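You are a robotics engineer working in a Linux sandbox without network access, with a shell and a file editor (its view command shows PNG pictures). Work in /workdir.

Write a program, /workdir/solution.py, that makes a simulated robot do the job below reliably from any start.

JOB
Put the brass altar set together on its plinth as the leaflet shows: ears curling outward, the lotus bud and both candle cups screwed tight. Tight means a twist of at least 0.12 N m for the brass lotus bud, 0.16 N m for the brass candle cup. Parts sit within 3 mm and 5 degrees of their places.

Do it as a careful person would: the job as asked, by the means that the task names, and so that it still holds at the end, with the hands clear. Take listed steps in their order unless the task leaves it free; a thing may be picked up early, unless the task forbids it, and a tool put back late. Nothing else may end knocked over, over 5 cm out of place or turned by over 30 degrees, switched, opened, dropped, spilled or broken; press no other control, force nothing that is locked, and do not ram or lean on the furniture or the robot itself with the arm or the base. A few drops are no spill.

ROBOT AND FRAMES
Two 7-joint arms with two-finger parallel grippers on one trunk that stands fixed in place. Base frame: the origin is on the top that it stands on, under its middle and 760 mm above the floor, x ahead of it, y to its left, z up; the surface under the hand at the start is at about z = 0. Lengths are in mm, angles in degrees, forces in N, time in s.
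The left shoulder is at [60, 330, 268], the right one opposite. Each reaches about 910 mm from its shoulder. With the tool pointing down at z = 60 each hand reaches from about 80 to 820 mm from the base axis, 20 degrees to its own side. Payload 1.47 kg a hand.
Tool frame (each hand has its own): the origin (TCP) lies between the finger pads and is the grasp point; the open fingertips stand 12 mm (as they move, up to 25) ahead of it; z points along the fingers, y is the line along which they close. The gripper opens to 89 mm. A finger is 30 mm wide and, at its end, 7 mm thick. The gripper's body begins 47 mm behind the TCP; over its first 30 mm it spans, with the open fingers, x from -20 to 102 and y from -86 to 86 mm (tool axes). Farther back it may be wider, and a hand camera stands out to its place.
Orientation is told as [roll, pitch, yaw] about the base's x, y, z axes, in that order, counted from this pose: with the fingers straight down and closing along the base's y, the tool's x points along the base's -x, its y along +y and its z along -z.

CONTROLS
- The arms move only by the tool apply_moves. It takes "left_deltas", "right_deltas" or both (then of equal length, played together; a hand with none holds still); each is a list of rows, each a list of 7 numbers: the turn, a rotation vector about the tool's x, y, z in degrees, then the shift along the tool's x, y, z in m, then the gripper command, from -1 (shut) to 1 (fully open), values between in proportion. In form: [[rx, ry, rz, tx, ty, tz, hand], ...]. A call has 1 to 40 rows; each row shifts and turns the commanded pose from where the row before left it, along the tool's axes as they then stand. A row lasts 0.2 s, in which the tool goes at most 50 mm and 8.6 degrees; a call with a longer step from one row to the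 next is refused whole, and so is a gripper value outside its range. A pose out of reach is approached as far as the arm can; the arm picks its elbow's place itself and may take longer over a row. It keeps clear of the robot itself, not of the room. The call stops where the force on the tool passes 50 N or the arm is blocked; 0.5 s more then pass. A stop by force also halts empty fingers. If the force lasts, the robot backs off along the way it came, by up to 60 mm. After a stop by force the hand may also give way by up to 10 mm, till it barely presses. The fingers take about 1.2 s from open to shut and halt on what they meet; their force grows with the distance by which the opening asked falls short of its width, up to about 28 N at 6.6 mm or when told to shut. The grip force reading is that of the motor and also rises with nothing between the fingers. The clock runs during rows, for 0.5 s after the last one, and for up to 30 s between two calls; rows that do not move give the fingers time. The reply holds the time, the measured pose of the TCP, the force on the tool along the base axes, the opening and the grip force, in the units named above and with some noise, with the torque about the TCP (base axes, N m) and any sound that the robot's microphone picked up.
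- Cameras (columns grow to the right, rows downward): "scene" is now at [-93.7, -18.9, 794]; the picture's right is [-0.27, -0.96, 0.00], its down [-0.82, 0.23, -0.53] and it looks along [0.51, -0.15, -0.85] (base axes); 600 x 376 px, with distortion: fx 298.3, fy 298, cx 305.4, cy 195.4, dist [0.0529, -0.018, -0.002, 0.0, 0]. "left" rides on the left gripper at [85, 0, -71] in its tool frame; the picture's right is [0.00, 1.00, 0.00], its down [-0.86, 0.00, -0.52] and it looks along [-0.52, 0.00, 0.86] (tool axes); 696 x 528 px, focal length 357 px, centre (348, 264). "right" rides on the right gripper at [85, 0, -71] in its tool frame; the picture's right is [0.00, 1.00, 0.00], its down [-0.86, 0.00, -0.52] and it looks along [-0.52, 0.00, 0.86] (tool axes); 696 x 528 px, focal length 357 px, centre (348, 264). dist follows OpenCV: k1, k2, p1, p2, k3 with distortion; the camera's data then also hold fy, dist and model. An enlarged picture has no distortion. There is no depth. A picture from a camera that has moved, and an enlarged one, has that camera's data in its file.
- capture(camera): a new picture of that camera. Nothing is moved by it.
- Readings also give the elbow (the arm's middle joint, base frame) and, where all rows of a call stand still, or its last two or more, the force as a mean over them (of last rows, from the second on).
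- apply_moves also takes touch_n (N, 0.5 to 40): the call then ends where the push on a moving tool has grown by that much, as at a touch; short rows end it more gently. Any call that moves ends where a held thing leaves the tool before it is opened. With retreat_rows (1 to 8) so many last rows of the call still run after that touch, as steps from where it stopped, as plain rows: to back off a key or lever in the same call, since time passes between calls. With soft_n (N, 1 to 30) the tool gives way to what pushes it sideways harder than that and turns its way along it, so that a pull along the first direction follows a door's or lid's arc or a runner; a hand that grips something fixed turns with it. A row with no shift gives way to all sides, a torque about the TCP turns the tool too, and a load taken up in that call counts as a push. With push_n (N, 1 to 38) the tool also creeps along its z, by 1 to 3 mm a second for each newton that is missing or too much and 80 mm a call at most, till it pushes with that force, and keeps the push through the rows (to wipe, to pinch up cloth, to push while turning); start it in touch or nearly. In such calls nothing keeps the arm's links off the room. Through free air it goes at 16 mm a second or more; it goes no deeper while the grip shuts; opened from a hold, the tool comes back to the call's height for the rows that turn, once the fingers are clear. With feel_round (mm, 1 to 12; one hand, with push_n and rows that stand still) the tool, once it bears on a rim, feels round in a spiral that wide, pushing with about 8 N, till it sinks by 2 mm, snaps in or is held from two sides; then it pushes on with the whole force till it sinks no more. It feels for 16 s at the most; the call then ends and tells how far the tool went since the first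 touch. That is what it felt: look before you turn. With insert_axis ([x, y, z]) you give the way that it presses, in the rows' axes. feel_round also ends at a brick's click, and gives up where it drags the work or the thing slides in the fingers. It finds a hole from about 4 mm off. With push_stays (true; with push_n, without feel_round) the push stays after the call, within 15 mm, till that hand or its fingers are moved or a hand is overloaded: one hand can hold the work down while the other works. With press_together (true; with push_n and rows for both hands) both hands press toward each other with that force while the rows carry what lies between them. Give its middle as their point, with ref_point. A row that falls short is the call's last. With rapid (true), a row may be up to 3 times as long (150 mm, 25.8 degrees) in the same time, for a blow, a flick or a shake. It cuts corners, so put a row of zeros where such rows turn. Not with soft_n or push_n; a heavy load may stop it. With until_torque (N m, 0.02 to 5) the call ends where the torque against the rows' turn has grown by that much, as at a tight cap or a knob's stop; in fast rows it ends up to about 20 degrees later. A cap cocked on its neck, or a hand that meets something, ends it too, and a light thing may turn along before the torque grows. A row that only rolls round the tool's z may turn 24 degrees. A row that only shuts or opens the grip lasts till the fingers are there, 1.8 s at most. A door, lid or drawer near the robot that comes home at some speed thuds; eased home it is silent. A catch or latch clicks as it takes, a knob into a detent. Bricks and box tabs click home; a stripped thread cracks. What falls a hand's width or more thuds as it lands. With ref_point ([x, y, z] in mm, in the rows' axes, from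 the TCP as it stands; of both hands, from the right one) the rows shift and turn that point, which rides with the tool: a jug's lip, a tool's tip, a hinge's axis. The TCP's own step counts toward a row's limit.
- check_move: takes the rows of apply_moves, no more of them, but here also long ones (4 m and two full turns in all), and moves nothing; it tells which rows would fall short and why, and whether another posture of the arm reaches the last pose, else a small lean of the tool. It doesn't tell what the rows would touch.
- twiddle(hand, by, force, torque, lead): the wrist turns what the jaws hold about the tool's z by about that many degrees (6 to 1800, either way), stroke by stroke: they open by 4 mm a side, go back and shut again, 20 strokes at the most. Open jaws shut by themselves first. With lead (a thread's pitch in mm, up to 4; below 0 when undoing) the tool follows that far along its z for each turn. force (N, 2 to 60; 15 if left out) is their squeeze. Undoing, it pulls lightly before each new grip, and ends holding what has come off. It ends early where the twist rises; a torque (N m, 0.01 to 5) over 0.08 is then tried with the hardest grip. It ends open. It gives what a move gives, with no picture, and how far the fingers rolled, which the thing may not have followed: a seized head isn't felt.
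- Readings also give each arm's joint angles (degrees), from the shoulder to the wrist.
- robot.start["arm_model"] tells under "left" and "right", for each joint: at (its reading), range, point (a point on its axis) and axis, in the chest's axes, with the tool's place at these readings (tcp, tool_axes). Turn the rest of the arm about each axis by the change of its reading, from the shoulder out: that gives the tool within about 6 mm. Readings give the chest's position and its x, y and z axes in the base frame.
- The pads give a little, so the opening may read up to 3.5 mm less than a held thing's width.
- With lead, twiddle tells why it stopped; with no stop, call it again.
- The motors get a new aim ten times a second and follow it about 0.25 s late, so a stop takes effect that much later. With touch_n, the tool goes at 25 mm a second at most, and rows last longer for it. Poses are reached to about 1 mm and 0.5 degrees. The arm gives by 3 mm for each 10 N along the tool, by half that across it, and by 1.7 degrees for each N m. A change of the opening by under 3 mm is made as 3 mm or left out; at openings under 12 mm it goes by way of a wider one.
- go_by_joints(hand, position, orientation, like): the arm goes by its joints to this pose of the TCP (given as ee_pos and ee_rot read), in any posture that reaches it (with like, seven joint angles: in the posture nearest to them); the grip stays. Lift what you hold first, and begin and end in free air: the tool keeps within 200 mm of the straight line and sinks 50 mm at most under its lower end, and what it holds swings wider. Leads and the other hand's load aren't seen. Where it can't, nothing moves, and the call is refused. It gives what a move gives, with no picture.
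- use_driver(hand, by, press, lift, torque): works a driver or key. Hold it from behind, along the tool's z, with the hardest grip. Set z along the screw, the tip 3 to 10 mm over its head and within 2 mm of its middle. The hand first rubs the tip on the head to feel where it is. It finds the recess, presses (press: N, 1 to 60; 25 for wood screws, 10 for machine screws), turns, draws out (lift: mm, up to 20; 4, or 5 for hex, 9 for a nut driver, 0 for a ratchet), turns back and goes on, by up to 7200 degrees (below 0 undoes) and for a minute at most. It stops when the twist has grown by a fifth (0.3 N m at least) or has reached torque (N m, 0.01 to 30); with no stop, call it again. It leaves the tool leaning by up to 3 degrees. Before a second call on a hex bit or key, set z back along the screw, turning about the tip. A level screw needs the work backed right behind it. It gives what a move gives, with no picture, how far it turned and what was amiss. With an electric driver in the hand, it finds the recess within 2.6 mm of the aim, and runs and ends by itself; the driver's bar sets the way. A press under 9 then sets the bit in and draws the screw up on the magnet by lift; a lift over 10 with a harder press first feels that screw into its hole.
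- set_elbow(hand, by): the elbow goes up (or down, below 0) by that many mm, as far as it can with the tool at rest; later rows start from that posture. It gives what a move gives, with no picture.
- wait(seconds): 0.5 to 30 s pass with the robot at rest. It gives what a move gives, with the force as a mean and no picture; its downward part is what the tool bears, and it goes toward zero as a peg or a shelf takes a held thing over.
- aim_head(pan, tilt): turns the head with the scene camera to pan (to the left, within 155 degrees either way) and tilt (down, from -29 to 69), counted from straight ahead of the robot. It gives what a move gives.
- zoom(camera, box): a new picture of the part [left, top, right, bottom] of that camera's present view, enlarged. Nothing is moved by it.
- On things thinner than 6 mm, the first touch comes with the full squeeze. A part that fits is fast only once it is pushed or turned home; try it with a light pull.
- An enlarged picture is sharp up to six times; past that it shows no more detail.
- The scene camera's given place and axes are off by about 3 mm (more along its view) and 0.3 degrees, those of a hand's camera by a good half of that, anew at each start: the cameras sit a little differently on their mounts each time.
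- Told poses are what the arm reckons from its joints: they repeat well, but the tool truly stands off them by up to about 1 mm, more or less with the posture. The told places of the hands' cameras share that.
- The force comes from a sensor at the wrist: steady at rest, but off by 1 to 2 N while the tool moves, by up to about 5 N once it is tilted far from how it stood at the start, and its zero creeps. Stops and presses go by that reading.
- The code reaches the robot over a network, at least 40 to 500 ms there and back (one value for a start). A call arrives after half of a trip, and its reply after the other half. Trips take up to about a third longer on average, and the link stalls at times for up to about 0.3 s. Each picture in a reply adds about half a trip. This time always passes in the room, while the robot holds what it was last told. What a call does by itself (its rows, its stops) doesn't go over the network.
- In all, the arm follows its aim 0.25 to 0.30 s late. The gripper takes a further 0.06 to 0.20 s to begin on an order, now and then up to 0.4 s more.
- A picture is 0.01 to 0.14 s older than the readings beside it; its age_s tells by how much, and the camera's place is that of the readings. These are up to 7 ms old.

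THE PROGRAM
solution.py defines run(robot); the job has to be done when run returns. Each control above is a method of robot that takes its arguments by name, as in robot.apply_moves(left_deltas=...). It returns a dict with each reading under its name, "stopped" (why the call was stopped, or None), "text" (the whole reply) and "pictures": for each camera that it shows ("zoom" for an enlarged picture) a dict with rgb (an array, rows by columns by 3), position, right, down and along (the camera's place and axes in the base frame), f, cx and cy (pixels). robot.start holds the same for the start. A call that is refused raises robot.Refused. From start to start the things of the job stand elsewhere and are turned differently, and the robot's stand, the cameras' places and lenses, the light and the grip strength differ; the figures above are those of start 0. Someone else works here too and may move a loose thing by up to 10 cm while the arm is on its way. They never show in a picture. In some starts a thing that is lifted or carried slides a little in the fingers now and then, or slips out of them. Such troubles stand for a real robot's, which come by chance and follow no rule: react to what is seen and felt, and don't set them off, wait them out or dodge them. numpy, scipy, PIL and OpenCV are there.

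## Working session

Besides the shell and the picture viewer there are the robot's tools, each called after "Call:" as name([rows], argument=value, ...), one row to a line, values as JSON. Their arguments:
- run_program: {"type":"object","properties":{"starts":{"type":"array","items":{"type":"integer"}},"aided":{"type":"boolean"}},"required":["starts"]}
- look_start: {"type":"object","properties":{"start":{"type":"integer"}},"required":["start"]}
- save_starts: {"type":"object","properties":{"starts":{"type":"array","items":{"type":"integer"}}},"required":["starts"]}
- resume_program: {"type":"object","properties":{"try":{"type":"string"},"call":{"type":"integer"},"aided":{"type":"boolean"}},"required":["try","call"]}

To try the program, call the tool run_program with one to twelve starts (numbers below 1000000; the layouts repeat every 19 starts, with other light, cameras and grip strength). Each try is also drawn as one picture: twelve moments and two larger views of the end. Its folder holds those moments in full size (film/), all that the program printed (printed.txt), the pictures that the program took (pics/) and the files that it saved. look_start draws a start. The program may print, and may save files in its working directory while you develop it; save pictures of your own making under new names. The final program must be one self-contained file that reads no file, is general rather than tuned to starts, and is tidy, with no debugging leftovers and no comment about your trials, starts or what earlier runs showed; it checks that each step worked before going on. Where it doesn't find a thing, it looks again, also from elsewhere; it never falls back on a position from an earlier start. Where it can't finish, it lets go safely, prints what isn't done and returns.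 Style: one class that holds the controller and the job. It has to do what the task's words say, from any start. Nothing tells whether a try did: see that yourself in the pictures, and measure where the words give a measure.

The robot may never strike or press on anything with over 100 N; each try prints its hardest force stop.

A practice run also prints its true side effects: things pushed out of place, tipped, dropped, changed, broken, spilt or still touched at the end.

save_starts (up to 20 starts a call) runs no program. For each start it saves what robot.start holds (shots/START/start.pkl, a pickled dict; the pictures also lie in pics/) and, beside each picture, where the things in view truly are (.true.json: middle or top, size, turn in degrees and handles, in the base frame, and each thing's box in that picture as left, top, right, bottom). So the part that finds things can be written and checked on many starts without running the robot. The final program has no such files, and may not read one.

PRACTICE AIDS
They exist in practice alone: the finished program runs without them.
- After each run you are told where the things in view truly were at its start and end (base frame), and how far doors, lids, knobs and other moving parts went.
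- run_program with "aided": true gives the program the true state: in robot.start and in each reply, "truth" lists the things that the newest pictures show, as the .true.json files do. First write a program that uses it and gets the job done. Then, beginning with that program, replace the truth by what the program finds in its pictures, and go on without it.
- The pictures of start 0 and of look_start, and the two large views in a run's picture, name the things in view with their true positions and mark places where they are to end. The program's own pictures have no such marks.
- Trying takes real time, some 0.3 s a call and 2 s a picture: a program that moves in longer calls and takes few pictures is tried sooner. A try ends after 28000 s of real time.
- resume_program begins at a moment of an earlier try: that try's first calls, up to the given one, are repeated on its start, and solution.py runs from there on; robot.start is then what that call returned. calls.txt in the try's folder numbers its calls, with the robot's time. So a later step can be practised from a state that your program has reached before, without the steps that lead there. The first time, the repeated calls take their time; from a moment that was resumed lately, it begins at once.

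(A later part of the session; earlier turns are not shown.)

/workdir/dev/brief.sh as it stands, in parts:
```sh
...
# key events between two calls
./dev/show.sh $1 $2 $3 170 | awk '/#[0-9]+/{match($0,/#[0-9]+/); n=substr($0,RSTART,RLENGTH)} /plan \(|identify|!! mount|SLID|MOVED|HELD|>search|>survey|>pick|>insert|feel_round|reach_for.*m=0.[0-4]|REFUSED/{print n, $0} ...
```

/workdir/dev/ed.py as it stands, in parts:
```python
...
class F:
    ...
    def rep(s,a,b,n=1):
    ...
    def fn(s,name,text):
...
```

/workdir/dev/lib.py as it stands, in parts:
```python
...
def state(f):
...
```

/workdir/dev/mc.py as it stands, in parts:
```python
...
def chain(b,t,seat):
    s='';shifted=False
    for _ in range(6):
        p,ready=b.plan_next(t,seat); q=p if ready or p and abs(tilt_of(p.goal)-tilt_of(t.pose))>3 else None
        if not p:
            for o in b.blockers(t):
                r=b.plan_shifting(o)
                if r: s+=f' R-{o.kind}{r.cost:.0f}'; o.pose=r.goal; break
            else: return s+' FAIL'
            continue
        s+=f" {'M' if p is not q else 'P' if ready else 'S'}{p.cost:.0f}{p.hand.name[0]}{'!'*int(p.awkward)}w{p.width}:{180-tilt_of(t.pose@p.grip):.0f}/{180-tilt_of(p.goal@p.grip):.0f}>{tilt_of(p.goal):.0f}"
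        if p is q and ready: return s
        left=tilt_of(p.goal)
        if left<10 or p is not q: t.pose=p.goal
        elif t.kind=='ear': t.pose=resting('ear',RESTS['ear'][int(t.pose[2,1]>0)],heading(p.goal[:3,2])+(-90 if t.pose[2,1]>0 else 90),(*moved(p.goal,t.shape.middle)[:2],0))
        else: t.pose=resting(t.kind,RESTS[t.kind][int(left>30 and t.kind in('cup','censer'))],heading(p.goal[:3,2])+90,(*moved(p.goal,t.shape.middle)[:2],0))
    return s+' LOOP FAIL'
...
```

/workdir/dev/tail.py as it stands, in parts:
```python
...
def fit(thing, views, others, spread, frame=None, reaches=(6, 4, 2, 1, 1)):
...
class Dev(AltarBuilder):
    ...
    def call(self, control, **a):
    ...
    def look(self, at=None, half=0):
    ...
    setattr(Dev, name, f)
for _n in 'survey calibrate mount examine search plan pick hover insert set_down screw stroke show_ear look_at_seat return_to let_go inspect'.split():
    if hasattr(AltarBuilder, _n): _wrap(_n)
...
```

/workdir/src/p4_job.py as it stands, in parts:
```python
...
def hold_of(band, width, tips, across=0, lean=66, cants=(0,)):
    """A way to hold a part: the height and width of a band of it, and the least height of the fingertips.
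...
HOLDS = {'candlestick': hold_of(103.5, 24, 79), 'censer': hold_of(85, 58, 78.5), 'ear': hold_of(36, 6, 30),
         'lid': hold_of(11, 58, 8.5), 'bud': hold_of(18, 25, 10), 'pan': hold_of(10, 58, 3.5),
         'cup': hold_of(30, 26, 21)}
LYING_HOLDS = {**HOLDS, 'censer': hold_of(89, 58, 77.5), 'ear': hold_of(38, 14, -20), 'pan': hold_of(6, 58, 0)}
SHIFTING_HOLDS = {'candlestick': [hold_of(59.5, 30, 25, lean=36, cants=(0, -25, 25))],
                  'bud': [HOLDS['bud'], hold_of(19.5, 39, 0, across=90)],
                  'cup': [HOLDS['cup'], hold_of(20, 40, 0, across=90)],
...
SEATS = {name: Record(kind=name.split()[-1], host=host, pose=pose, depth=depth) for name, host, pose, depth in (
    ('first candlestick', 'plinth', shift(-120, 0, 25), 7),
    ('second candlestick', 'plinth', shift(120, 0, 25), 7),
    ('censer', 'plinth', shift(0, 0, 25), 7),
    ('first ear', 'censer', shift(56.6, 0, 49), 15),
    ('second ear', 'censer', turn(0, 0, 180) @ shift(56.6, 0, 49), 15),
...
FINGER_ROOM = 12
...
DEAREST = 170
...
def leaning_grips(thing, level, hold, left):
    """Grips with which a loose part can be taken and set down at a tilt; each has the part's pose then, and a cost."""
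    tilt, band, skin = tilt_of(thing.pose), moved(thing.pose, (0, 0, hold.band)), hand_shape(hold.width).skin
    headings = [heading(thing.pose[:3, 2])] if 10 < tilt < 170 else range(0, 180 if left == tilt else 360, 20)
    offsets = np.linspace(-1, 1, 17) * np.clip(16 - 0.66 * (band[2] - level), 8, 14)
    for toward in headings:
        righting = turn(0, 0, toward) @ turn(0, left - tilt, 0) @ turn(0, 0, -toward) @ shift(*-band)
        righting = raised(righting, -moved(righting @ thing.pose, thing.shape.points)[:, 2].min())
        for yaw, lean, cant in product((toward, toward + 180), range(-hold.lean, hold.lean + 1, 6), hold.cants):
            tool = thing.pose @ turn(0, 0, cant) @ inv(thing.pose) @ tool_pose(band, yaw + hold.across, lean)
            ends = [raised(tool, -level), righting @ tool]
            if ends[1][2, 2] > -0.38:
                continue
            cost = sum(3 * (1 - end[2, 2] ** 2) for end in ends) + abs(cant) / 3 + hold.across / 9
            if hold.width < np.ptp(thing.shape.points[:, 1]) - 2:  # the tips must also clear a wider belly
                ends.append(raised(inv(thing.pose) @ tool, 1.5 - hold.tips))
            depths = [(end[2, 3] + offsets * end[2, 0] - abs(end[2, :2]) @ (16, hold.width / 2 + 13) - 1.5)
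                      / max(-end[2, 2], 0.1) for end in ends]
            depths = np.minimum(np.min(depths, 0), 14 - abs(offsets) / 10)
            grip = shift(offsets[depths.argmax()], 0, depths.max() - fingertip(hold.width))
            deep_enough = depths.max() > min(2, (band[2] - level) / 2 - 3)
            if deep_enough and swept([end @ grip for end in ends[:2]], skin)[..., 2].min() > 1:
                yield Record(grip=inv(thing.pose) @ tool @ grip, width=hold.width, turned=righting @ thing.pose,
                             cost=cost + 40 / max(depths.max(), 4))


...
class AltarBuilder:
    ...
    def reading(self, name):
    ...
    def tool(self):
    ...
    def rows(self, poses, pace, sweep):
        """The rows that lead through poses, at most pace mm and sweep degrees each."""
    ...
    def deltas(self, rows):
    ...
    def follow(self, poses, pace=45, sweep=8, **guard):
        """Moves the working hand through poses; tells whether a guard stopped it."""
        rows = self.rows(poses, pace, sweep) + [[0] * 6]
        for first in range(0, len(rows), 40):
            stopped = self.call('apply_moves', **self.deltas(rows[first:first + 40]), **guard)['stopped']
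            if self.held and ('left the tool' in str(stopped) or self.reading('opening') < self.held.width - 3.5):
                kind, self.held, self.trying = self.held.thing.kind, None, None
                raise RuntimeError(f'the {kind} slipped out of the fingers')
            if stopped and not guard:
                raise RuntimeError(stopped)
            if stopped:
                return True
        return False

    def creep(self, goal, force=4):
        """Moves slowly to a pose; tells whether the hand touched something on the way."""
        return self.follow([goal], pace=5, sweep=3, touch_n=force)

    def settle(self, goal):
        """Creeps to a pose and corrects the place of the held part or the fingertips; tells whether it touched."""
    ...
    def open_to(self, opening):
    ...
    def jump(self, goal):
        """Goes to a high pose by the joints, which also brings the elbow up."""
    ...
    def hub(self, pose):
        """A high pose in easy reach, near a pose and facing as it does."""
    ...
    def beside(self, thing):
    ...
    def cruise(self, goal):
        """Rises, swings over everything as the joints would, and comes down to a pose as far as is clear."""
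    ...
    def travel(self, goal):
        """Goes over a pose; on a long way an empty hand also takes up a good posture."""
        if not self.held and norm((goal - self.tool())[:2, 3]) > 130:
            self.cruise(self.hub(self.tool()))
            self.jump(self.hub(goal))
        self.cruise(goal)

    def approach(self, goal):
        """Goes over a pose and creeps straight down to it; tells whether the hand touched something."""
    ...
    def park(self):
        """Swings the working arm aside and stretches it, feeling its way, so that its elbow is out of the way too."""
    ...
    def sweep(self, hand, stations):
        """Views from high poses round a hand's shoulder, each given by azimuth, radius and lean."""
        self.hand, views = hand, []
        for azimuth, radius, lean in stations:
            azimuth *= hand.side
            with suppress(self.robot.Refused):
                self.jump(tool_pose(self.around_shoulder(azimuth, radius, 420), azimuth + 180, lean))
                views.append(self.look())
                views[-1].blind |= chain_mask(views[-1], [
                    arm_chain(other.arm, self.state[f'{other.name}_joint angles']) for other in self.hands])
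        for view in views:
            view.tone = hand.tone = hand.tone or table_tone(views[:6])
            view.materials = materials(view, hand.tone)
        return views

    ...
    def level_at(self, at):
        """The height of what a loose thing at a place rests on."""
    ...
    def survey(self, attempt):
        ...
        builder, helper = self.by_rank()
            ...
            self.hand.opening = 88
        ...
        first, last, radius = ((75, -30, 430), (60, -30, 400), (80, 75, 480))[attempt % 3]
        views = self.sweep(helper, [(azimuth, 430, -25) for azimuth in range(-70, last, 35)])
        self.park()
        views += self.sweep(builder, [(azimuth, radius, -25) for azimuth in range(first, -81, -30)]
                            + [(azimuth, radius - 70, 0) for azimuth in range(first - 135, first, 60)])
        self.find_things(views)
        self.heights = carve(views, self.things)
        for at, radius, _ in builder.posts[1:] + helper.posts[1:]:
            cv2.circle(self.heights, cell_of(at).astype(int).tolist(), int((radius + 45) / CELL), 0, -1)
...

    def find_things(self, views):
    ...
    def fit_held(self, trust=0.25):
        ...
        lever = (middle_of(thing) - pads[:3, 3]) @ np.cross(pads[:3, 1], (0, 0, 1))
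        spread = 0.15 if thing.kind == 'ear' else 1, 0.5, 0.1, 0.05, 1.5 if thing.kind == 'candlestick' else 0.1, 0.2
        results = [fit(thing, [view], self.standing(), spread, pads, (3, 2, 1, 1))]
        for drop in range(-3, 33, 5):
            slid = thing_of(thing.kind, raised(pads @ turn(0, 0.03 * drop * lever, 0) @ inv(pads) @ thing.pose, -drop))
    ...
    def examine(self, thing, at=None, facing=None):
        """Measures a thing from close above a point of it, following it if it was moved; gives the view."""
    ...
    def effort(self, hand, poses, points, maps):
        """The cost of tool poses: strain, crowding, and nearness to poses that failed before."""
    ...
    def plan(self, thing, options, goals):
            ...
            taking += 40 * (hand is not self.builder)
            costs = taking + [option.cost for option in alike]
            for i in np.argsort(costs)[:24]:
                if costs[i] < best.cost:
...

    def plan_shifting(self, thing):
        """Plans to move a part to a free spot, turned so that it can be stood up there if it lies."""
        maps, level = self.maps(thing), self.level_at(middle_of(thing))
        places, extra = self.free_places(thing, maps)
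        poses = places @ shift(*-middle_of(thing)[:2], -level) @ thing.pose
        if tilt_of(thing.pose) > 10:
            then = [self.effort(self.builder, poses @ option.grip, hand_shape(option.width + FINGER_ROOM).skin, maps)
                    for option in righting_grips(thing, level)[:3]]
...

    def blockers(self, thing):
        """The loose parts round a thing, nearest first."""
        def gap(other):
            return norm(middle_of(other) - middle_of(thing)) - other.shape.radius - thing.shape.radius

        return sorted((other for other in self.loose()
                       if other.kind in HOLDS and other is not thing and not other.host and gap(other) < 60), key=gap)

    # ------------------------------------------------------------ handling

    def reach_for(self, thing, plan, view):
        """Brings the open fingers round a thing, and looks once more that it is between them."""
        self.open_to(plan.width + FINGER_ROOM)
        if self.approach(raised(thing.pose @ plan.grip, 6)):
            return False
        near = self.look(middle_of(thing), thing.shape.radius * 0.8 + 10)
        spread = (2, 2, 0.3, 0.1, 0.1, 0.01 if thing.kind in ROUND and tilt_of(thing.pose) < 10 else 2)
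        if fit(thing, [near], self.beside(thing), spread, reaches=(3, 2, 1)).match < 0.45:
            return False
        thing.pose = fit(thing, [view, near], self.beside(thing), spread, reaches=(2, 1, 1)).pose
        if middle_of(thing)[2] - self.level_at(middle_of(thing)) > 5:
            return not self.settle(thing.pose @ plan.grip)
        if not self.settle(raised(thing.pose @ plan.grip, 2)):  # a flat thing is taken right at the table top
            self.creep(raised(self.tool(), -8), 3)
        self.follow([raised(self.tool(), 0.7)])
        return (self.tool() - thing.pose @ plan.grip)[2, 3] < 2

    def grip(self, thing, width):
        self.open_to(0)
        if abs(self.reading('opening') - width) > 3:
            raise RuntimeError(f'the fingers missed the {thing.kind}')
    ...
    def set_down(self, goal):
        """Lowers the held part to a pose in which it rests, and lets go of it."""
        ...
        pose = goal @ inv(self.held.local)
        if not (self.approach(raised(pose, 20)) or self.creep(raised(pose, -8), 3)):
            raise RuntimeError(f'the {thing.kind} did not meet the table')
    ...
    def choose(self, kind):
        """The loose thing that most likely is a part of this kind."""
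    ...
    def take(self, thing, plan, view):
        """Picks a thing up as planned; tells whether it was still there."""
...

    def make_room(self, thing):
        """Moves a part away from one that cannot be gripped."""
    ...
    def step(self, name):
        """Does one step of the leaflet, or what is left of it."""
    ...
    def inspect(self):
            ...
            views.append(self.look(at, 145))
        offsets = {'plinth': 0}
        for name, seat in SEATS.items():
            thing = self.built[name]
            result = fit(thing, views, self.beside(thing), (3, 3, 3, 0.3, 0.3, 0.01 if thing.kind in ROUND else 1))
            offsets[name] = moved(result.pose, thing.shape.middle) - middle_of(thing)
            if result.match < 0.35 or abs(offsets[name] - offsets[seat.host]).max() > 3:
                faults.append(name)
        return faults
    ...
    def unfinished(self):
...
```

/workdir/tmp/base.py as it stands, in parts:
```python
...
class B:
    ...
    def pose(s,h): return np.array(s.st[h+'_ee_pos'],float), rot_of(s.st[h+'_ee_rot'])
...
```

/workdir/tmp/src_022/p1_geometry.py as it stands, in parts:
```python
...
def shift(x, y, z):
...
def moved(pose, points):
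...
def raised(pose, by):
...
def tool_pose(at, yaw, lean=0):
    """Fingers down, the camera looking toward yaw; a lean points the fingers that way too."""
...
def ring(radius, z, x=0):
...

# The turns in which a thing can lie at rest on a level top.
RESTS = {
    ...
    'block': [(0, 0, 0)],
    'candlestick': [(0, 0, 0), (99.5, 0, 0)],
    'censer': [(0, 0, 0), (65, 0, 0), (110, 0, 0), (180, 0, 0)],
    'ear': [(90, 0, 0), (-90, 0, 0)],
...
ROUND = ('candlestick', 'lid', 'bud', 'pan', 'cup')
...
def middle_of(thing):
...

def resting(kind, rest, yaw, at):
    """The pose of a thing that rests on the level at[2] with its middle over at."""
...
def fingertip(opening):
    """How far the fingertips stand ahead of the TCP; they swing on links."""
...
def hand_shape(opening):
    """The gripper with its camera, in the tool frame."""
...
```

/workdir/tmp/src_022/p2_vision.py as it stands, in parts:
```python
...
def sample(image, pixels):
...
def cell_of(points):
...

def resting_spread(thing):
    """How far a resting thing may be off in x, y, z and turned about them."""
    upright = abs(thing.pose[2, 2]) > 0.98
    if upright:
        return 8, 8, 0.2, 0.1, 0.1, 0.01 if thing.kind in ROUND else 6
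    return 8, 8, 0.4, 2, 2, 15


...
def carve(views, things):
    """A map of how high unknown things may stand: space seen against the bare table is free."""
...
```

```bash
cd /workdir/dev && cat > e.py <<'E'
from ed import F
g=F(1)
g.rep("""# The turns in which a thing can lie at rest on a level top.""","""# The turns in which a thing can rest on a level top; a candlestick may also be propped on something.""")
g.rep("[(0, 0, 0), (99.5, 0, 0)]","[(0, 0, 0), (99.5, 0, 0), (85, 0, 0), (70, 0, 0), (113, 0, 0)]")
g.rep("(65, 0, 0), (110, 0, 0), (180, 0, 0)]","(65, 0, 0), (110, 0, 0)]")
v=F(2)
v.fn('resting_spread','''
def resting_spread(thing):
    """How far a resting thing may be off in x, y, z and turned about them."""
    if abs(thing.pose[2, 2]) > 0.98:
        return 8, 8, 0.2, 0.1, 0.1, 0.01 if thing.kind in ROUND else 6
    return (8, 8, 0.01, 0.01, 0.01, 15) if lies_flat(thing) else (8, 8, 0.4, 2, 2, 15)
''')
g.rep('''def resting(kind''','''def lies_flat(thing):
    return thing.kind == 'ear' and abs(thing.pose[2, 1]) > 0.9


def resting(kind''')
f=F(4)
f.rep("LYING_HOLDS = {**HOLDS, 'censer': hold_of(89, 58, 77.5), 'ear': hold_of(38, 14, -20), 'pan': hold_of(6, 58, 0)}",
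"LYING_HOLDS = {**HOLDS, 'candlestick': hold_of(59.5, 30, 25), 'censer': hold_of(89, 58, 77.5),\n               'ear': hold_of(38, 14, -20), 'pan': hold_of(6, 58, 0)}")
f.rep("                  'bud': [HOLDS","                  'censer': [],\n                  'bud': [HOLDS")
f.rep("min(2, (band[2] - level) / 2 - 3)","min(2, band[2] - level - 6)")
f.rep('''                kind, self.held, self.trying = self.held.thing.kind, None, None
                raise RuntimeError(f'the {kind} slipped out of the fingers')
''','''                self.note_slip()
''')
f.rep('''    def creep(self''','''    def note_slip(self):
        """Finds whether a part that slipped is gone or only cocked in the fingers, and ends the step."""
        self.call('apply_moves', **self.deltas([[0] * 6] * 6))
        kind, self.held.width, self.trying = self.held.thing.kind, round(float(self.reading('opening'))), None
        if self.held.width < 3:
            self.held = None
        raise RuntimeError(f'the {kind} slipped {"in" if self.held else "out of"} the fingers')

    def creep(self''')
f.rep('''            self.jump(self.hub(goal))
        self.cruise(goal)''','''            with suppress(self.robot.Refused):
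                self.jump(self.hub(goal))
        self.cruise(goal)''')
f.rep('''        views = self.sweep(helper, [(azimuth, 430, -25) for azimuth in range(-70, last, 35)])
        self.park()
        views += self.sweep(builder, [(azimuth, radius, -25) for azimuth in range(first, -81, -30)]
                            + [(azimuth, radius - 70, 0) for azimuth in range(first - 135, first, 60)])
        self.find_things(views)
        self.heights = carve(views, self.things)
''','''        side_views = self.sweep(helper, [(azimuth, 430, -25) for azimuth in range(-70, last, 35)])
        self.park()
        views = self.sweep(builder, [(azimuth, radius, -25) for azimuth in range(first, -81, -30)]
                           + [(azimuth, radius - 70, 0) for azimuth in range(first - 135, first, 60)])
        self.find_things(side_views + views)
        self.heights = carve(side_views[:2] + views, self.things)
''')
f.rep('''        spread = 0.15 if thing.kind == 'ear' else 1, 0.5, 0.1, 0.05, 1.5 if thing.kind == 'candlestick' else 0.1, 0.2
''','''        by_edges = lies_flat(self.held.thing)  # an ear that is held so can swing, but has no room to slide
        swings = by_edges or thing.kind == 'candlestick'
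        spread = 0.15 if thing.kind == 'ear' else 1, 0.5, 0.1, 0.05, 1.5 if swings else 0.1, 0.2
''')
f.rep("for drop in range(-3, 33, 5):","for drop in () if by_edges else range(-3, 33, 5):")
f.rep("self.creep(raised(pose, -8), 3)","self.creep(raised(pose, -20), 3)")
f.rep("def plan_shifting(self, thing):","def plan_shifting(self, thing, least=0):")
f.rep("        poses = places @ shift(*-middle_of(thing)[:2], -level) @ thing.pose\n","        poses = places @ shift(*-middle_of(thing)[:2], -level) @ thing.pose\n        extra[norm(places[:, :2, 3] - middle_of(thing)[:2], axis=1) < least] = np.inf\n")
f.rep("""Plans to move a part to a free spot, turned so that it can be stood up there if it lies.""","""Plans to move a part some least way to a free spot, turned so that it can be stood up there.""")
f.fn('blockers','''
    def blockers(self, thing):
        """The loose parts round a thing that can be moved away, nearest first."""
        def gap(other):
            return norm(middle_of(other) - middle_of(thing)) - other.shape.radius - thing.shape.radius

        parts = [other for other in self.beside(thing) if other.kind in HOLDS and not (other.host or other.shifted)]
        return sorted((other for other in parts if gap(other) < 50), key=gap)
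''')
f.fn('reach_for','''
    def reach_for(self, thing, plan, view):
        """Brings the open fingers round a thing, and looks once more that it is between them."""
        self.open_to(plan.width + FINGER_ROOM)
        if self.approach(raised(thing.pose @ plan.grip, 6)):
            return False
        near = self.look(middle_of(thing), thing.shape.radius * 0.8 + 10)
        spread = np.minimum(resting_spread(thing), (2, 2, 0.3, 0.1, 0.1, 2))
        close = fit(thing, [near], self.beside(thing), spread, reaches=(3, 2, 1))
        if close.match < 0.45 and close.count > 15:
            return False
        if not lies_flat(thing):
            thing.pose = fit(thing, [view, near], self.beside(thing), spread, reaches=(2, 1, 1)).pose
            return not self.settle(thing.pose @ plan.grip)
        thing.pose = close.pose
        if not self.settle(raised(thing.pose @ plan.grip, 3)):  # a flat thing is taken right at the table top
            self.creep(raised(self.tool(), -9), 3)
        self.follow([raised(self.tool(), 0.7)])
        return (self.tool() - thing.pose @ plan.grip)[2, 3] < 2
''')
f.fn('make_room','''
    def drag(self, thing):
        """Draws a flat thing out into the open under the shut fingertips; tells whether that could be done."""
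        maps, points = self.maps(thing), moved(thing.pose, thing.shape.points)
        room = ndimage.distance_transform_edt(maps[0] <= self.level_at(middle_of(thing)) + 1)
        pulls = [np.linspace((0, 0, 0), end, 7)[1:] for end in ring(35, 0)]
        pull = max(pulls, key=lambda way: np.log(sample(room, cell_of(way[:, None] + points)) + 0.1).sum())[-1]
        poses = np.array([tool_pose(moved(thing.pose, (0, 0, along)), yaw) @ shift(offset, 0, -3 - fingertip(0))
                          for along, yaw, offset in product((40, 30), range(0, 360, 15), (0, -9, 9))])
        costs = sum(self.effort(self.hand, end @ poses, hand_shape(0).skin, maps) for end in (np.eye(4), shift(*pull)))
        if costs.min() > DEAREST:
            return False
        self.open_to(0)
        self.approach(raised(poses[costs.argmin()], -5))
        if (self.tool() - poses[costs.argmin()])[2, 3] > 3:
            self.failures.append(poses[costs.argmin()])
        else:
            self.call('apply_moves', **self.deltas(self.rows([shift(*pull) @ self.tool()], 3, 1)), push_n=4)
        self.follow([raised(self.tool(), 15)], pace=5)
        return True

    def make_room(self, thing):
        """Frees a part that cannot be gripped, by moving a neighbour or the part itself."""
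        for other in self.blockers(thing):
            view, other.shifted = self.examine(other), True
            plan = self.plan_shifting(other, 100)
            if plan and self.take(other, plan, view):
                self.set_down(plan.goal)
                return
        if not (lies_flat(thing) and self.drag(thing)):
            self.failures.append(shift(*middle_of(thing)))
            raise RuntimeError(f'the {thing.kind} cannot be gripped where it lies')
''')
f.rep('''        offsets = {'plinth': 0}
''','''        seen = {'plinth': fit(plinth, views, self.beside(plinth), (3, 3, 1, 0.1, 0.1, 1)).pose}
''')
f.rep('''            offsets[name] = moved(result.pose, thing.shape.middle) - middle_of(thing)
            if result.match < 0.35 or abs(offsets[name] - offsets[seat.host]).max() > 3:
''','''            seen[name] = result.pose
            miss = moved(seen[name] - seen[seat.host] @ seat.pose, thing.shape.middle)
            if result.match < 0.35 or abs(miss).max() > 4:  # 3 mm are allowed, and the cameras err by 1
''')
f.rep("costs = taking + [option.cost for option in alike]\n","costs = np.where(taking < 110, taking, np.inf) + [option.cost for option in alike]\n")
F('/workdir/dev/tail.py').rep("stroke show_ear","stroke drag make_room")
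m=F('/workdir/dev/mc.py'); m.rep("r=b.plan_shifting(o)","r=b.plan_shifting(o,100); o.shifted=True")
E
python3 e.py; cat > t.py <<'E'
from mc import *
for f,k in (('023_start47/mount_26?.pkl','ear'),('023_start53/mount_33?.pkl','ear'),('023_start46/mount_19?.pkl','ear'),('022_start35/mount_15?.pkl','candlestick'),('022_start22/mount_401.pkl','candlestick'),('022_start34/mount_11?.pkl','candlestick')):
    b=state(f); b.failures=[]; t=b.choose(k); print(f,middle_of(t),chain(b,t,SEATS[b.unfinished()[0]]))
E
python3 t.py & V=1 python3 mc.py 0:16 candlestick | sed 's/0.._start/s/'; wait
```

```text
023_start47/mount_26?.pkl [226.  68.   3.]  FAIL
023_start53/mount_33?.pkl [244.  16.   3.]  FAIL
023_start46/mount_19?.pkl [ 182. -150.    3.]  M25rw14:24/24>90 S25rw14:66/38>14 P134rw14:48/42>0
022_start35/mount_15?.pkl [ 238.   -360.     19.25]  M40rw30:33/33>100 S10rw30:42/57>0 P1rw24:0/0>0
022_start22/mount_401.pkl [ 104.   -398.     19.25]  FAIL
022_start34/mount_11?.pkl [ 232.   -398.     19.25]  M12rw30:36/36>100 S9rw30:36/64>0 P0rw24:0/0>0
candlestick 0 s34 tilt85 at [ 342. -364.] r284  M23rw30:43/43>85 S6rw30:36/49>0 P0rw24:0/0>0
candlestick 1 s30 tilt70 at [ 524. -339.] r464  S24rw30:12/58>0 P0rw24:0/0>0
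candlestick 2 s34 tilt113 at [ 390. -420.] r343  S26rw30:30/58>25 P0rw24:0/0>0
candlestick 3 s34 tilt85 at [ 372. -405.] r321  S10rw30:42/43>0 P0rw24:0/0>0
candlestick 4 s19 tilt113 at [ 230. -462.] r215  M10rw30:30/30>113 S19rw30:42/46>25 P0rw24:0/0>0
candlestick 5 s19 tilt100 at [ 360. -394.] r306  S12rw30:42/57>0 P0rw24:0/0>0
candlestick 6 s29 tilt113 at [ 382. -401.] r330  S13rw30:60/53>0 P0rw24:0/0>0
candlestick 7 s44 tilt70 at [ 528. -494.] r496  S10rw30:12/58>0 P0rw24:0/0>0
candlestick 8 s19 tilt100 at [ 146. -383.] r101  M42rw30:42/42>100 S9rw30:48/52>0 P0rw24:0/0>0
candlestick 9 s29 tilt85 at [ 393. -465.] r359  S23rw30:18/67>0 P0rw24:0/0>0
candlestick 10 s23 tilt113 at [198.  25.] r381  M38rw30:30/30>113 S11rw30:60/53>0 P0rw24:0/0>0
candlestick 11 s23 tilt100 at [ 327. -332.] r267  M34rw30:42/42>100 S9rw30:42/57>0 P0rw24:0/0>0
candlestick 12 s33 tilt70 at [ 380. -341.] r320  S15rw30:12/58>0 P1rw24:0/0>0
candlestick 13 s37 tilt70 at [ 559. -507.] r529  S6rw30:36/34>0 P0rw24:0/0>0
candlestick 14 s23 tilt85 at [ 209. -476.] r209  M23rw30:39/39>85 S7rw30:42/43>0 P0rw24:0/0>0
candlestick 15 s37 tilt113 at [ 376. -260.] r324  S15rw30:60/53>0 P8rw24:0/0>0
== candlestick 0 of 16 1.3s
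```

```bash
cd /workdir && ls && wc -l src/*.py && cat build.sh && cat src/p1_geometry.py
```

```text
build.sh
dev
pics
runs
shots
solution.py
src
start0
tmp
  207 src/p1_geometry.py
  418 src/p2_vision.py
  107 src/p3_motion.py
  935 src/p4_job.py
 1667 total
#!/bin/sh
cd /workdir; cat src/p1_geometry.py src/p2_vision.py src/p3_motion.py src/p4_job.py > solution.py
for t in "$@"; do cat dev/$t.py >> solution.py; done
python3 -c "import solution" && wc -l solution.py
"""Puts the brass altar set together on its plinth, in the order of the leaflet.

Every thing is modelled as a union of convex pieces. The hand cameras find the things by
their silhouettes and measure them by their edges. Lengths are in mm, angles in degrees,
forces in N; poses are 4 x 4 matrices in the base frame.
"""
from contextlib import suppress
from functools import lru_cache
from itertools import product
from types import SimpleNamespace as Record

import cv2
import numpy as np
from numpy.linalg import inv, norm
from scipy import ndimage
from scipy.spatial import ConvexHull
from scipy.spatial.transform import Rotation


# ---------------------------------------------------------------- poses

def shift(x, y, z):
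    pose = np.eye(4)
    pose[:3, 3] = x, y, z
    return pose


def turn(x, y, z):
    """The pose that turns by a rotation vector."""
    pose = np.eye(4)
    pose[:3, :3] = cv2.Rodrigues(np.radians([x, y, z]))[0]
    return pose


def twist(six):
    return shift(*six[:3]) @ turn(*six[3:])


def turn_of(pose):
    return Rotation.from_matrix(pose[..., :3, :3]).as_rotvec(degrees=True)


def moved(pose, points):
    return np.asarray(points, float) @ pose[:3, :3].T + pose[:3, 3]


def raised(pose, by):
    return shift(0, 0, by) @ pose


def unit(vectors):
    return vectors / np.maximum(norm(vectors, axis=-1, keepdims=True), 1e-9)


def heading(vector):
    return np.degrees(np.arctan2(vector[..., 1], vector[..., 0]))


def tilt_of(pose):
    return np.degrees(np.arccos(np.clip(pose[2, 2], -1, 1)))


def tool_pose(at, yaw, lean=0):
    """Fingers down, the camera looking toward yaw; a lean points the fingers that way too."""
    return shift(*at) @ turn(0, 0, yaw) @ turn(0, 180 - lean, 0)


# ---------------------------------------------------------------- shapes

def ring(radius, z, x=0):
    angle = np.linspace(0, 2 * np.pi, 40, endpoint=False)
    return np.c_[x + radius * np.cos(angle), radius * np.sin(angle), np.full(len(angle), z)]


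def oblong(half_x, half_y, z, x=0):
    return np.array([(x + a * half_x, b * half_y, z) for a, b in ((1, 1), (-1, 1), (-1, -1), (1, -1))], float)


def lathe(*profile):
    return [np.vstack([ring(*a), ring(*b)]) for a, b in zip(profile, profile[1:]) if b[1] > a[1]]


def box(x, y, z):
    return [np.array(list(product(x, y, z)), float)]


def plate(half, *outline):
    return [np.array([(x, y, z) for x, z in outline for y in (-half, half)], float)]


def solid(material, pieces, rims=()):
    """A union of convex pieces; rims are the edges of dark hollows in its upper faces."""
    planes = [np.unique(ConvexHull(piece).equations.round(5), axis=0) for piece in pieces]
    points = np.vstack(pieces)
    middle = (points.min(0) + points.max(0)) / 2
    return Record(material=material, pieces=pieces, rims=rims, points=points, middle=middle,
                  radius=norm(points - middle, axis=1).max(), planes=np.vstack(planes),
                  first_planes=np.cumsum([0] + [len(p) for p in planes[:-1]]))


SHAPES = {
    'plinth': solid('rosewood', box((-165, 165), (-50, 50), (0, 32)),
                    [ring(28.9, 32, -120), ring(28.9, 32, 120), oblong(28.9, 22.9, 32)]),
    'block': solid('wood', box((-60, 60), (-25, 25), (0, 22))),
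    'candlestick': solid('brass', lathe(
        (28, 0), (28, 10.7), (17.8, 19), (10, 28), (8, 46.6), (15, 54.6), (15, 64.4), (8, 73), (8, 96.9),
        (12, 101.7), (12, 105.8), (2.9, 105.8), (2.9, 122.8))),
    'censer': solid('brass', lathe(
        (19, 10), (17, 17), (31, 30), (42.3, 40.3), (46, 50.6), (43.55, 62.9), (29.2, 76.1), (29.25, 92.7))
        + box((-28.1, 28.1), (-22.1, 22.1), (0, 10)) + box((-64.9, 64.9), (-6.75, 6.75), (45.3, 64.9)),
        [oblong(5.6, 3.6, 64.9, -56.6), oblong(5.6, 3.6, 64.9, 56.6)]),
    'ear': solid('brass', plate(3, (-4.5, 1.2), (4.5, 1.2), (5, 2.5), (5, 16), (-5, 16), (-5, 2.5))
                 + plate(3, (-6.9, 16), (6.9, 16), (6.9, 46.5), (-4.6, 53))
                 + plate(3, (-4.6, 53), (6.9, 46.5), (16, 61.8), (8.5, 72.7))
                 + plate(3, (8.5, 72.7), (16, 61.8), (27.5, 63), (29.3, 68.5), (28.5, 72), (21, 76.2), (17, 76.2))),
    'lid': solid('brass', lathe(
        (23.9, 0), (24.6, 6.6), (29.1, 6.6), (29.1, 15.8), (26.55, 23.2), (19.8, 29.4), (11, 33.2), (2.9, 34),
        (2.7, 44.5))),
    'bud': solid('brass', lathe((10, 0), (9.9, 3), (8.5, 6), (12.45, 12.9), (12.45, 23.1), (7.9, 32.2), (1, 39.1))),
    'pan': solid('brass', lathe((14, 0), (29.15, 4.2), (29.15, 15))),
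    'cup': solid('brass', lathe((11, 0), (11, 4), (8, 8.2), (9, 15.1), (13, 20), (13, 40.1)), [ring(10.5, 40.1)]),
}

# The turns in which a thing can rest on a level top; a candlestick may also be propped on something.
RESTS = {
    'plinth': [(0, 0, 0)],
    'block': [(0, 0, 0)],
    'candlestick': [(0, 0, 0), (99.5, 0, 0), (85, 0, 0), (70, 0, 0), (113, 0, 0)],
    'censer': [(0, 0, 0), (65, 0, 0), (110, 0, 0)],
    'ear': [(90, 0, 0), (-90, 0, 0)],
    'lid': [(0, 0, 0), (137, 0, 0)],
    'bud': [(0, 0, 0), (90, 0, 0)],
    'pan': [(0, 0, 0), (180, 0, 0)],
    'cup': [(0, 0, 0), (83, 0, 0), (180, 0, 0)],
}
ROUND = ('candlestick', 'lid', 'bud', 'pan', 'cup')


def look_alikes(kind):
    """The kinds that only a close look tells from this one."""
    return next((group for group in (('lid', 'pan'), ('bud', 'cup')) if kind in group), (kind,))


def thing_of(kind, pose):
    return Record(kind=kind, shape=SHAPES[kind], pose=pose)


def middle_of(thing):
    return moved(thing.pose, thing.shape.middle)


def lies_flat(thing):
    return thing.kind == 'ear' and abs(thing.pose[2, 1]) > 0.9


def resting(kind, rest, yaw, at):
    """The pose of a thing that rests on the level at[2] with its middle over at."""
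    shape = SHAPES[kind]
    pose = turn(0, 0, yaw) @ turn(*rest) @ shift(*-shape.middle)
    return shift(at[0], at[1], at[2] - moved(pose, shape.points)[:, 2].min()) @ pose


def fingertip(opening):
    """How far the fingertips stand ahead of the TCP; they swing on links."""
    return np.sqrt(55 ** 2 - (opening / 2 - 9) ** 2) - 29.5


@lru_cache(maxsize=None)
def hand_shape(opening):
    """The gripper with its camera, in the tool frame."""
    half, tip = opening / 2, fingertip(opening)
    elbow_y, elbow_z = np.interp(opening, (0, 25, 89), (54, 65, 87)), np.interp(opening, (0, 25, 89), (-39, -43, -66))
    link = [(x, y, z) for x in (-8, 8) for y, z in (
        (half + 16, tip - 42), (half + 12, tip - 53), (elbow_y, elbow_z + 2), (elbow_y - 8, elbow_z - 14))]
    strut = [(x, y, z) for x in (-15, 15) for y, z in ((half + 5, tip - 42), (half + 18, tip - 42), (13, -76), (27, -76))]
    finger = (box((-16, 16), (half, half + 6.5), (tip - 42, tip - 1))
              + box((-9, 9), (half + 6, half + 14), (tip - 46, tip - 7)) + [np.array(link), np.array(strut)])
    body = (box((-26, 26), (-52, 52), (-100, -47)) + box((-38, 38), (-50, 50), (-185, -100))
            + box((-56, -26), (-18, 18), (-120, -81)) + box((38, 80), (-6, 6), (-125, -88))
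            + box((74, 112), (-14, 14), (-98, -60)) + lathe((46, -295), (46, -185)))
    fingers = finger + [piece * (1, -1, 1) for piece in finger]
    return Record(fingers=solid('hand', fingers), skin=np.vstack([skin_of(piece) for piece in fingers + body]))


def skin_of(piece):
    """Points along the lines between the corners of a convex piece."""
    spacing = max(7, np.ptp(piece, axis=0).min() / 4)
    lines = [np.linspace(a, b, int(norm(a - b) / spacing) + 2) for i, a in enumerate(piece) for b in piece[:i]]
    points = np.vstack([piece] + lines)
    first = np.unique((points / spacing).round(), axis=0, return_index=True)[1]
    return np.vstack([piece, points[first]])


def first_hit(thing, eye, points):
    """Where the rays from eye through points first meet a thing: 1 at the point, inf for a miss."""
    local = inv(thing.pose)
    eye, shape = moved(local, eye), thing.shape
    rays = moved(local, points) - eye
    hits = np.full(len(rays), np.inf)
    near = norm(np.cross(unit(rays), shape.middle - eye), axis=1) < shape.radius
    if near.any():
        slope = rays[near] @ shape.planes[:, :3].T + 1e-12
        at = -(shape.planes[:, :3] @ eye + shape.planes[:, 3]) / slope
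        enter = np.maximum.reduceat(np.where(slope < 0, at, 0), shape.first_planes, axis=1)
        leave = np.minimum.reduceat(np.where(slope > 0, at, np.inf), shape.first_planes, axis=1)
        hits[near] = np.where(enter < leave, enter, np.inf).min(1)
    return hits
```

```bash
cd /workdir && cat src/p3_motion.py
```

```text
# ---------------------------------------------------------------- reach and clearance

MARGINS = (2, 7, 14, 26)


def arm_of(model, chest):
    home = shift(*np.add(model['tcp'], chest))
    home[:3, :3] = Rotation.from_matrix(np.transpose(model['tool_axes'])).as_matrix()
    low, high = np.transpose(model['range'])
    low[3] = 28  # the elbow is straight about here
    low[6], high[6] = -185, 185  # the arm makes up the last degrees of roll with its elbow
    return Record(at=np.array(model['at']), low=low, high=high, home=home,
                  points=np.add(model['point'], chest), axes=unit(np.array(model['axis'])))


def forward(arm, joints):
    """For rows of joint angles: the tool's poses, and the place and axis of each joint."""
    poses, points, axes = np.tile(np.eye(4), (len(joints), 1, 1)), [], []
    for point, axis, angles in zip(arm.points, arm.axes, (joints - arm.at).T):
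        points.append(poses[:, :3, :3] @ point + poses[:, :3, 3])
        axes.append(poses[:, :3, :3] @ axis)
        step = np.tile(np.eye(4), (len(joints), 1, 1))
        step[:, :3, :3] = Rotation.from_rotvec(angles[:, None] * axis, degrees=True).as_matrix()
        step[:, :3, 3] = point - step[:, :3, :3] @ point
        poses = poses @ step
    return poses @ arm.home, np.stack(points, 1), np.stack(axes, 1)


def arm_chain(arm, joints):
    """The arm from the table to its wrist, as a chain of balls."""
    points = forward(arm, np.array([joints]))[1][0]
    return np.c_[[points[0] * (1, 1, 0.2), *points[1:6]], (50, 92, 65, 65, 50, 50)]


def solve(arm, poses):
    """Joint angles with the elbow up for tool poses, and whether each pose is met."""
    poses = np.asarray(poses)
    joints = np.tile([0.0, 0, 0, 100, 0, 80, 0], (len(poses), 1))
    joints[:, 0] = heading(poses[:, :3, 3] - arm.points[0]) * arm.axes[0, 2]
    roll = inv(forward(arm, joints)[0]) @ poses
    joints[:, 6] = heading(roll[:, :2, 0] + roll[:, 1::-1, 1] * (1, -1)) * (arm.axes[6] @ arm.home[:3, 2])
    for _ in range(16):
        reached, points, axes = forward(arm, joints)
        miss = np.c_[(poses - reached)[:, :3, 3] / 300, np.radians(turn_of(poses @ inv(reached)))]
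        slopes = np.dstack([np.cross(axes, reached[:, None, :3, 3] - points) / 300, axes])
        damped = slopes.transpose(0, 2, 1) @ slopes + 1e-4 * np.eye(6)
        step = np.degrees(slopes @ np.linalg.solve(damped, miss[..., None]))[..., 0]
        joints += step / np.maximum(1, abs(step).max(1, keepdims=True) / 20)
    joints[:, 6] = (joints[:, 6] + 180) % 360 - 180
    return joints, norm(miss, axis=1) < 0.002


def strain(arm, poses):
    """A cost that grows toward the joints' limits and a straight wrist; infinite out of reach."""
    joints, met = solve(arm, poses)
    room = np.minimum(joints - arm.low, arm.high - joints)
    straight_wrist = np.clip(30 - joints[:, 5], 0, 30) * norm(np.asarray(poses)[:, :2, 2], axis=1) / 2
    cost = (np.maximum(30 - room, 0) ** 2).sum(1) / 60 + np.maximum(50 - room[:, 6], 0) / 10 + straight_wrist
    return np.where(met & (room.min(1) > 4) & (abs(joints[:, 4] + joints[:, 6]) < 185), cost, np.inf)


def relief(heights, things):
    """Maps of how high things stand, widened by each of the margins."""
    known = np.zeros(CELLS, np.float32)
    pieces = [moved(thing.pose, piece) for thing in things for piece in thing.shape.pieces]
    for piece in sorted(pieces, key=lambda p: p[:, 2].max()):
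        fill(known, cell_of(piece), piece[:, 2].max())
    known = np.maximum(known, heights)
    return [cv2.dilate(known + np.float32(margin / 2) * (known > 0), disc(int(margin / CELL) - 1)) for margin in MARGINS]


def swept(poses, points):
    """Points that ride with the tool, at each of its poses."""
    poses = np.asarray(poses, np.float32)
    return points.astype(np.float32) @ poses[:, :3, :3].transpose(0, 2, 1) + poses[:, None, :3, 3]


def intrusion(maps, points):
    """For each map and each row of points, how deep the deepest lies under the map."""
    column, row = np.moveaxis(np.clip(cell_of(points) + 0.5, 0, np.array(CELLS[::-1]) - 1).astype(int), -1, 0)
    return np.array([(heights[row, column] - points[..., 2]).max(-1) for heights in maps])


def crowding(maps, posts, points):
    """A cost that grows as rows of points come near things or the robot's own posts."""
    depths = intrusion(maps, points)
    cost = (30, 10, 4, 1.5) @ (depths > 0) + 5 * np.maximum(depths[0], 0)
    for at, radius, height in posts:
        gap = np.where(points[..., 2] < height, norm(points[..., :2] - at, axis=-1), np.inf).min(-1) - radius
        cost += np.where(gap < 8, np.inf, np.maximum(50 - gap, 0) / 3)
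    return np.where(points[..., 2].min(-1) < 0.5, np.inf, cost)


def swing(arm, joints, start, goal):
    """Poses on an arc round the shoulder from start to goal, along which the wrist never rolls past its ends."""
    roll, ends = 180 - (joints[4] + joints[6]) * arm.axes[0, 2], []
    for pose, slack in (start, 180), (goal, 15):
        out = pose[:3, 3] - arm.points[0]
        lean = unit(np.cross((0, 0, -1), pose[:3, 2])) * (180 - tilt_of(pose))
        rolls = (heading((turn(*-lean) @ pose)[:3, 1]) - 90 - heading(out)) % 360 + np.array([-360, 0, 360])
        roll = min(rolls[abs(rolls - 180) < 180 + slack], key=lambda other: abs(other - roll))
        ends.append([heading(out), norm(out[:2]), out[2], roll, *lean @ turn(0, 0, heading(out))[:3, :3]])
    count = int(max(abs(np.subtract(*ends)) / (3, 25, 25, 7, 7, 7, 7))) + 2
    return np.array([shift(*arm.points[0]) @ turn(0, 0, azimuth) @ shift(radius, 0, z) @ turn(*lean) @ tool_pose((0, 0, 0), yaw)
                     for azimuth, radius, z, yaw, *lean in np.linspace(*ends, count)])
```

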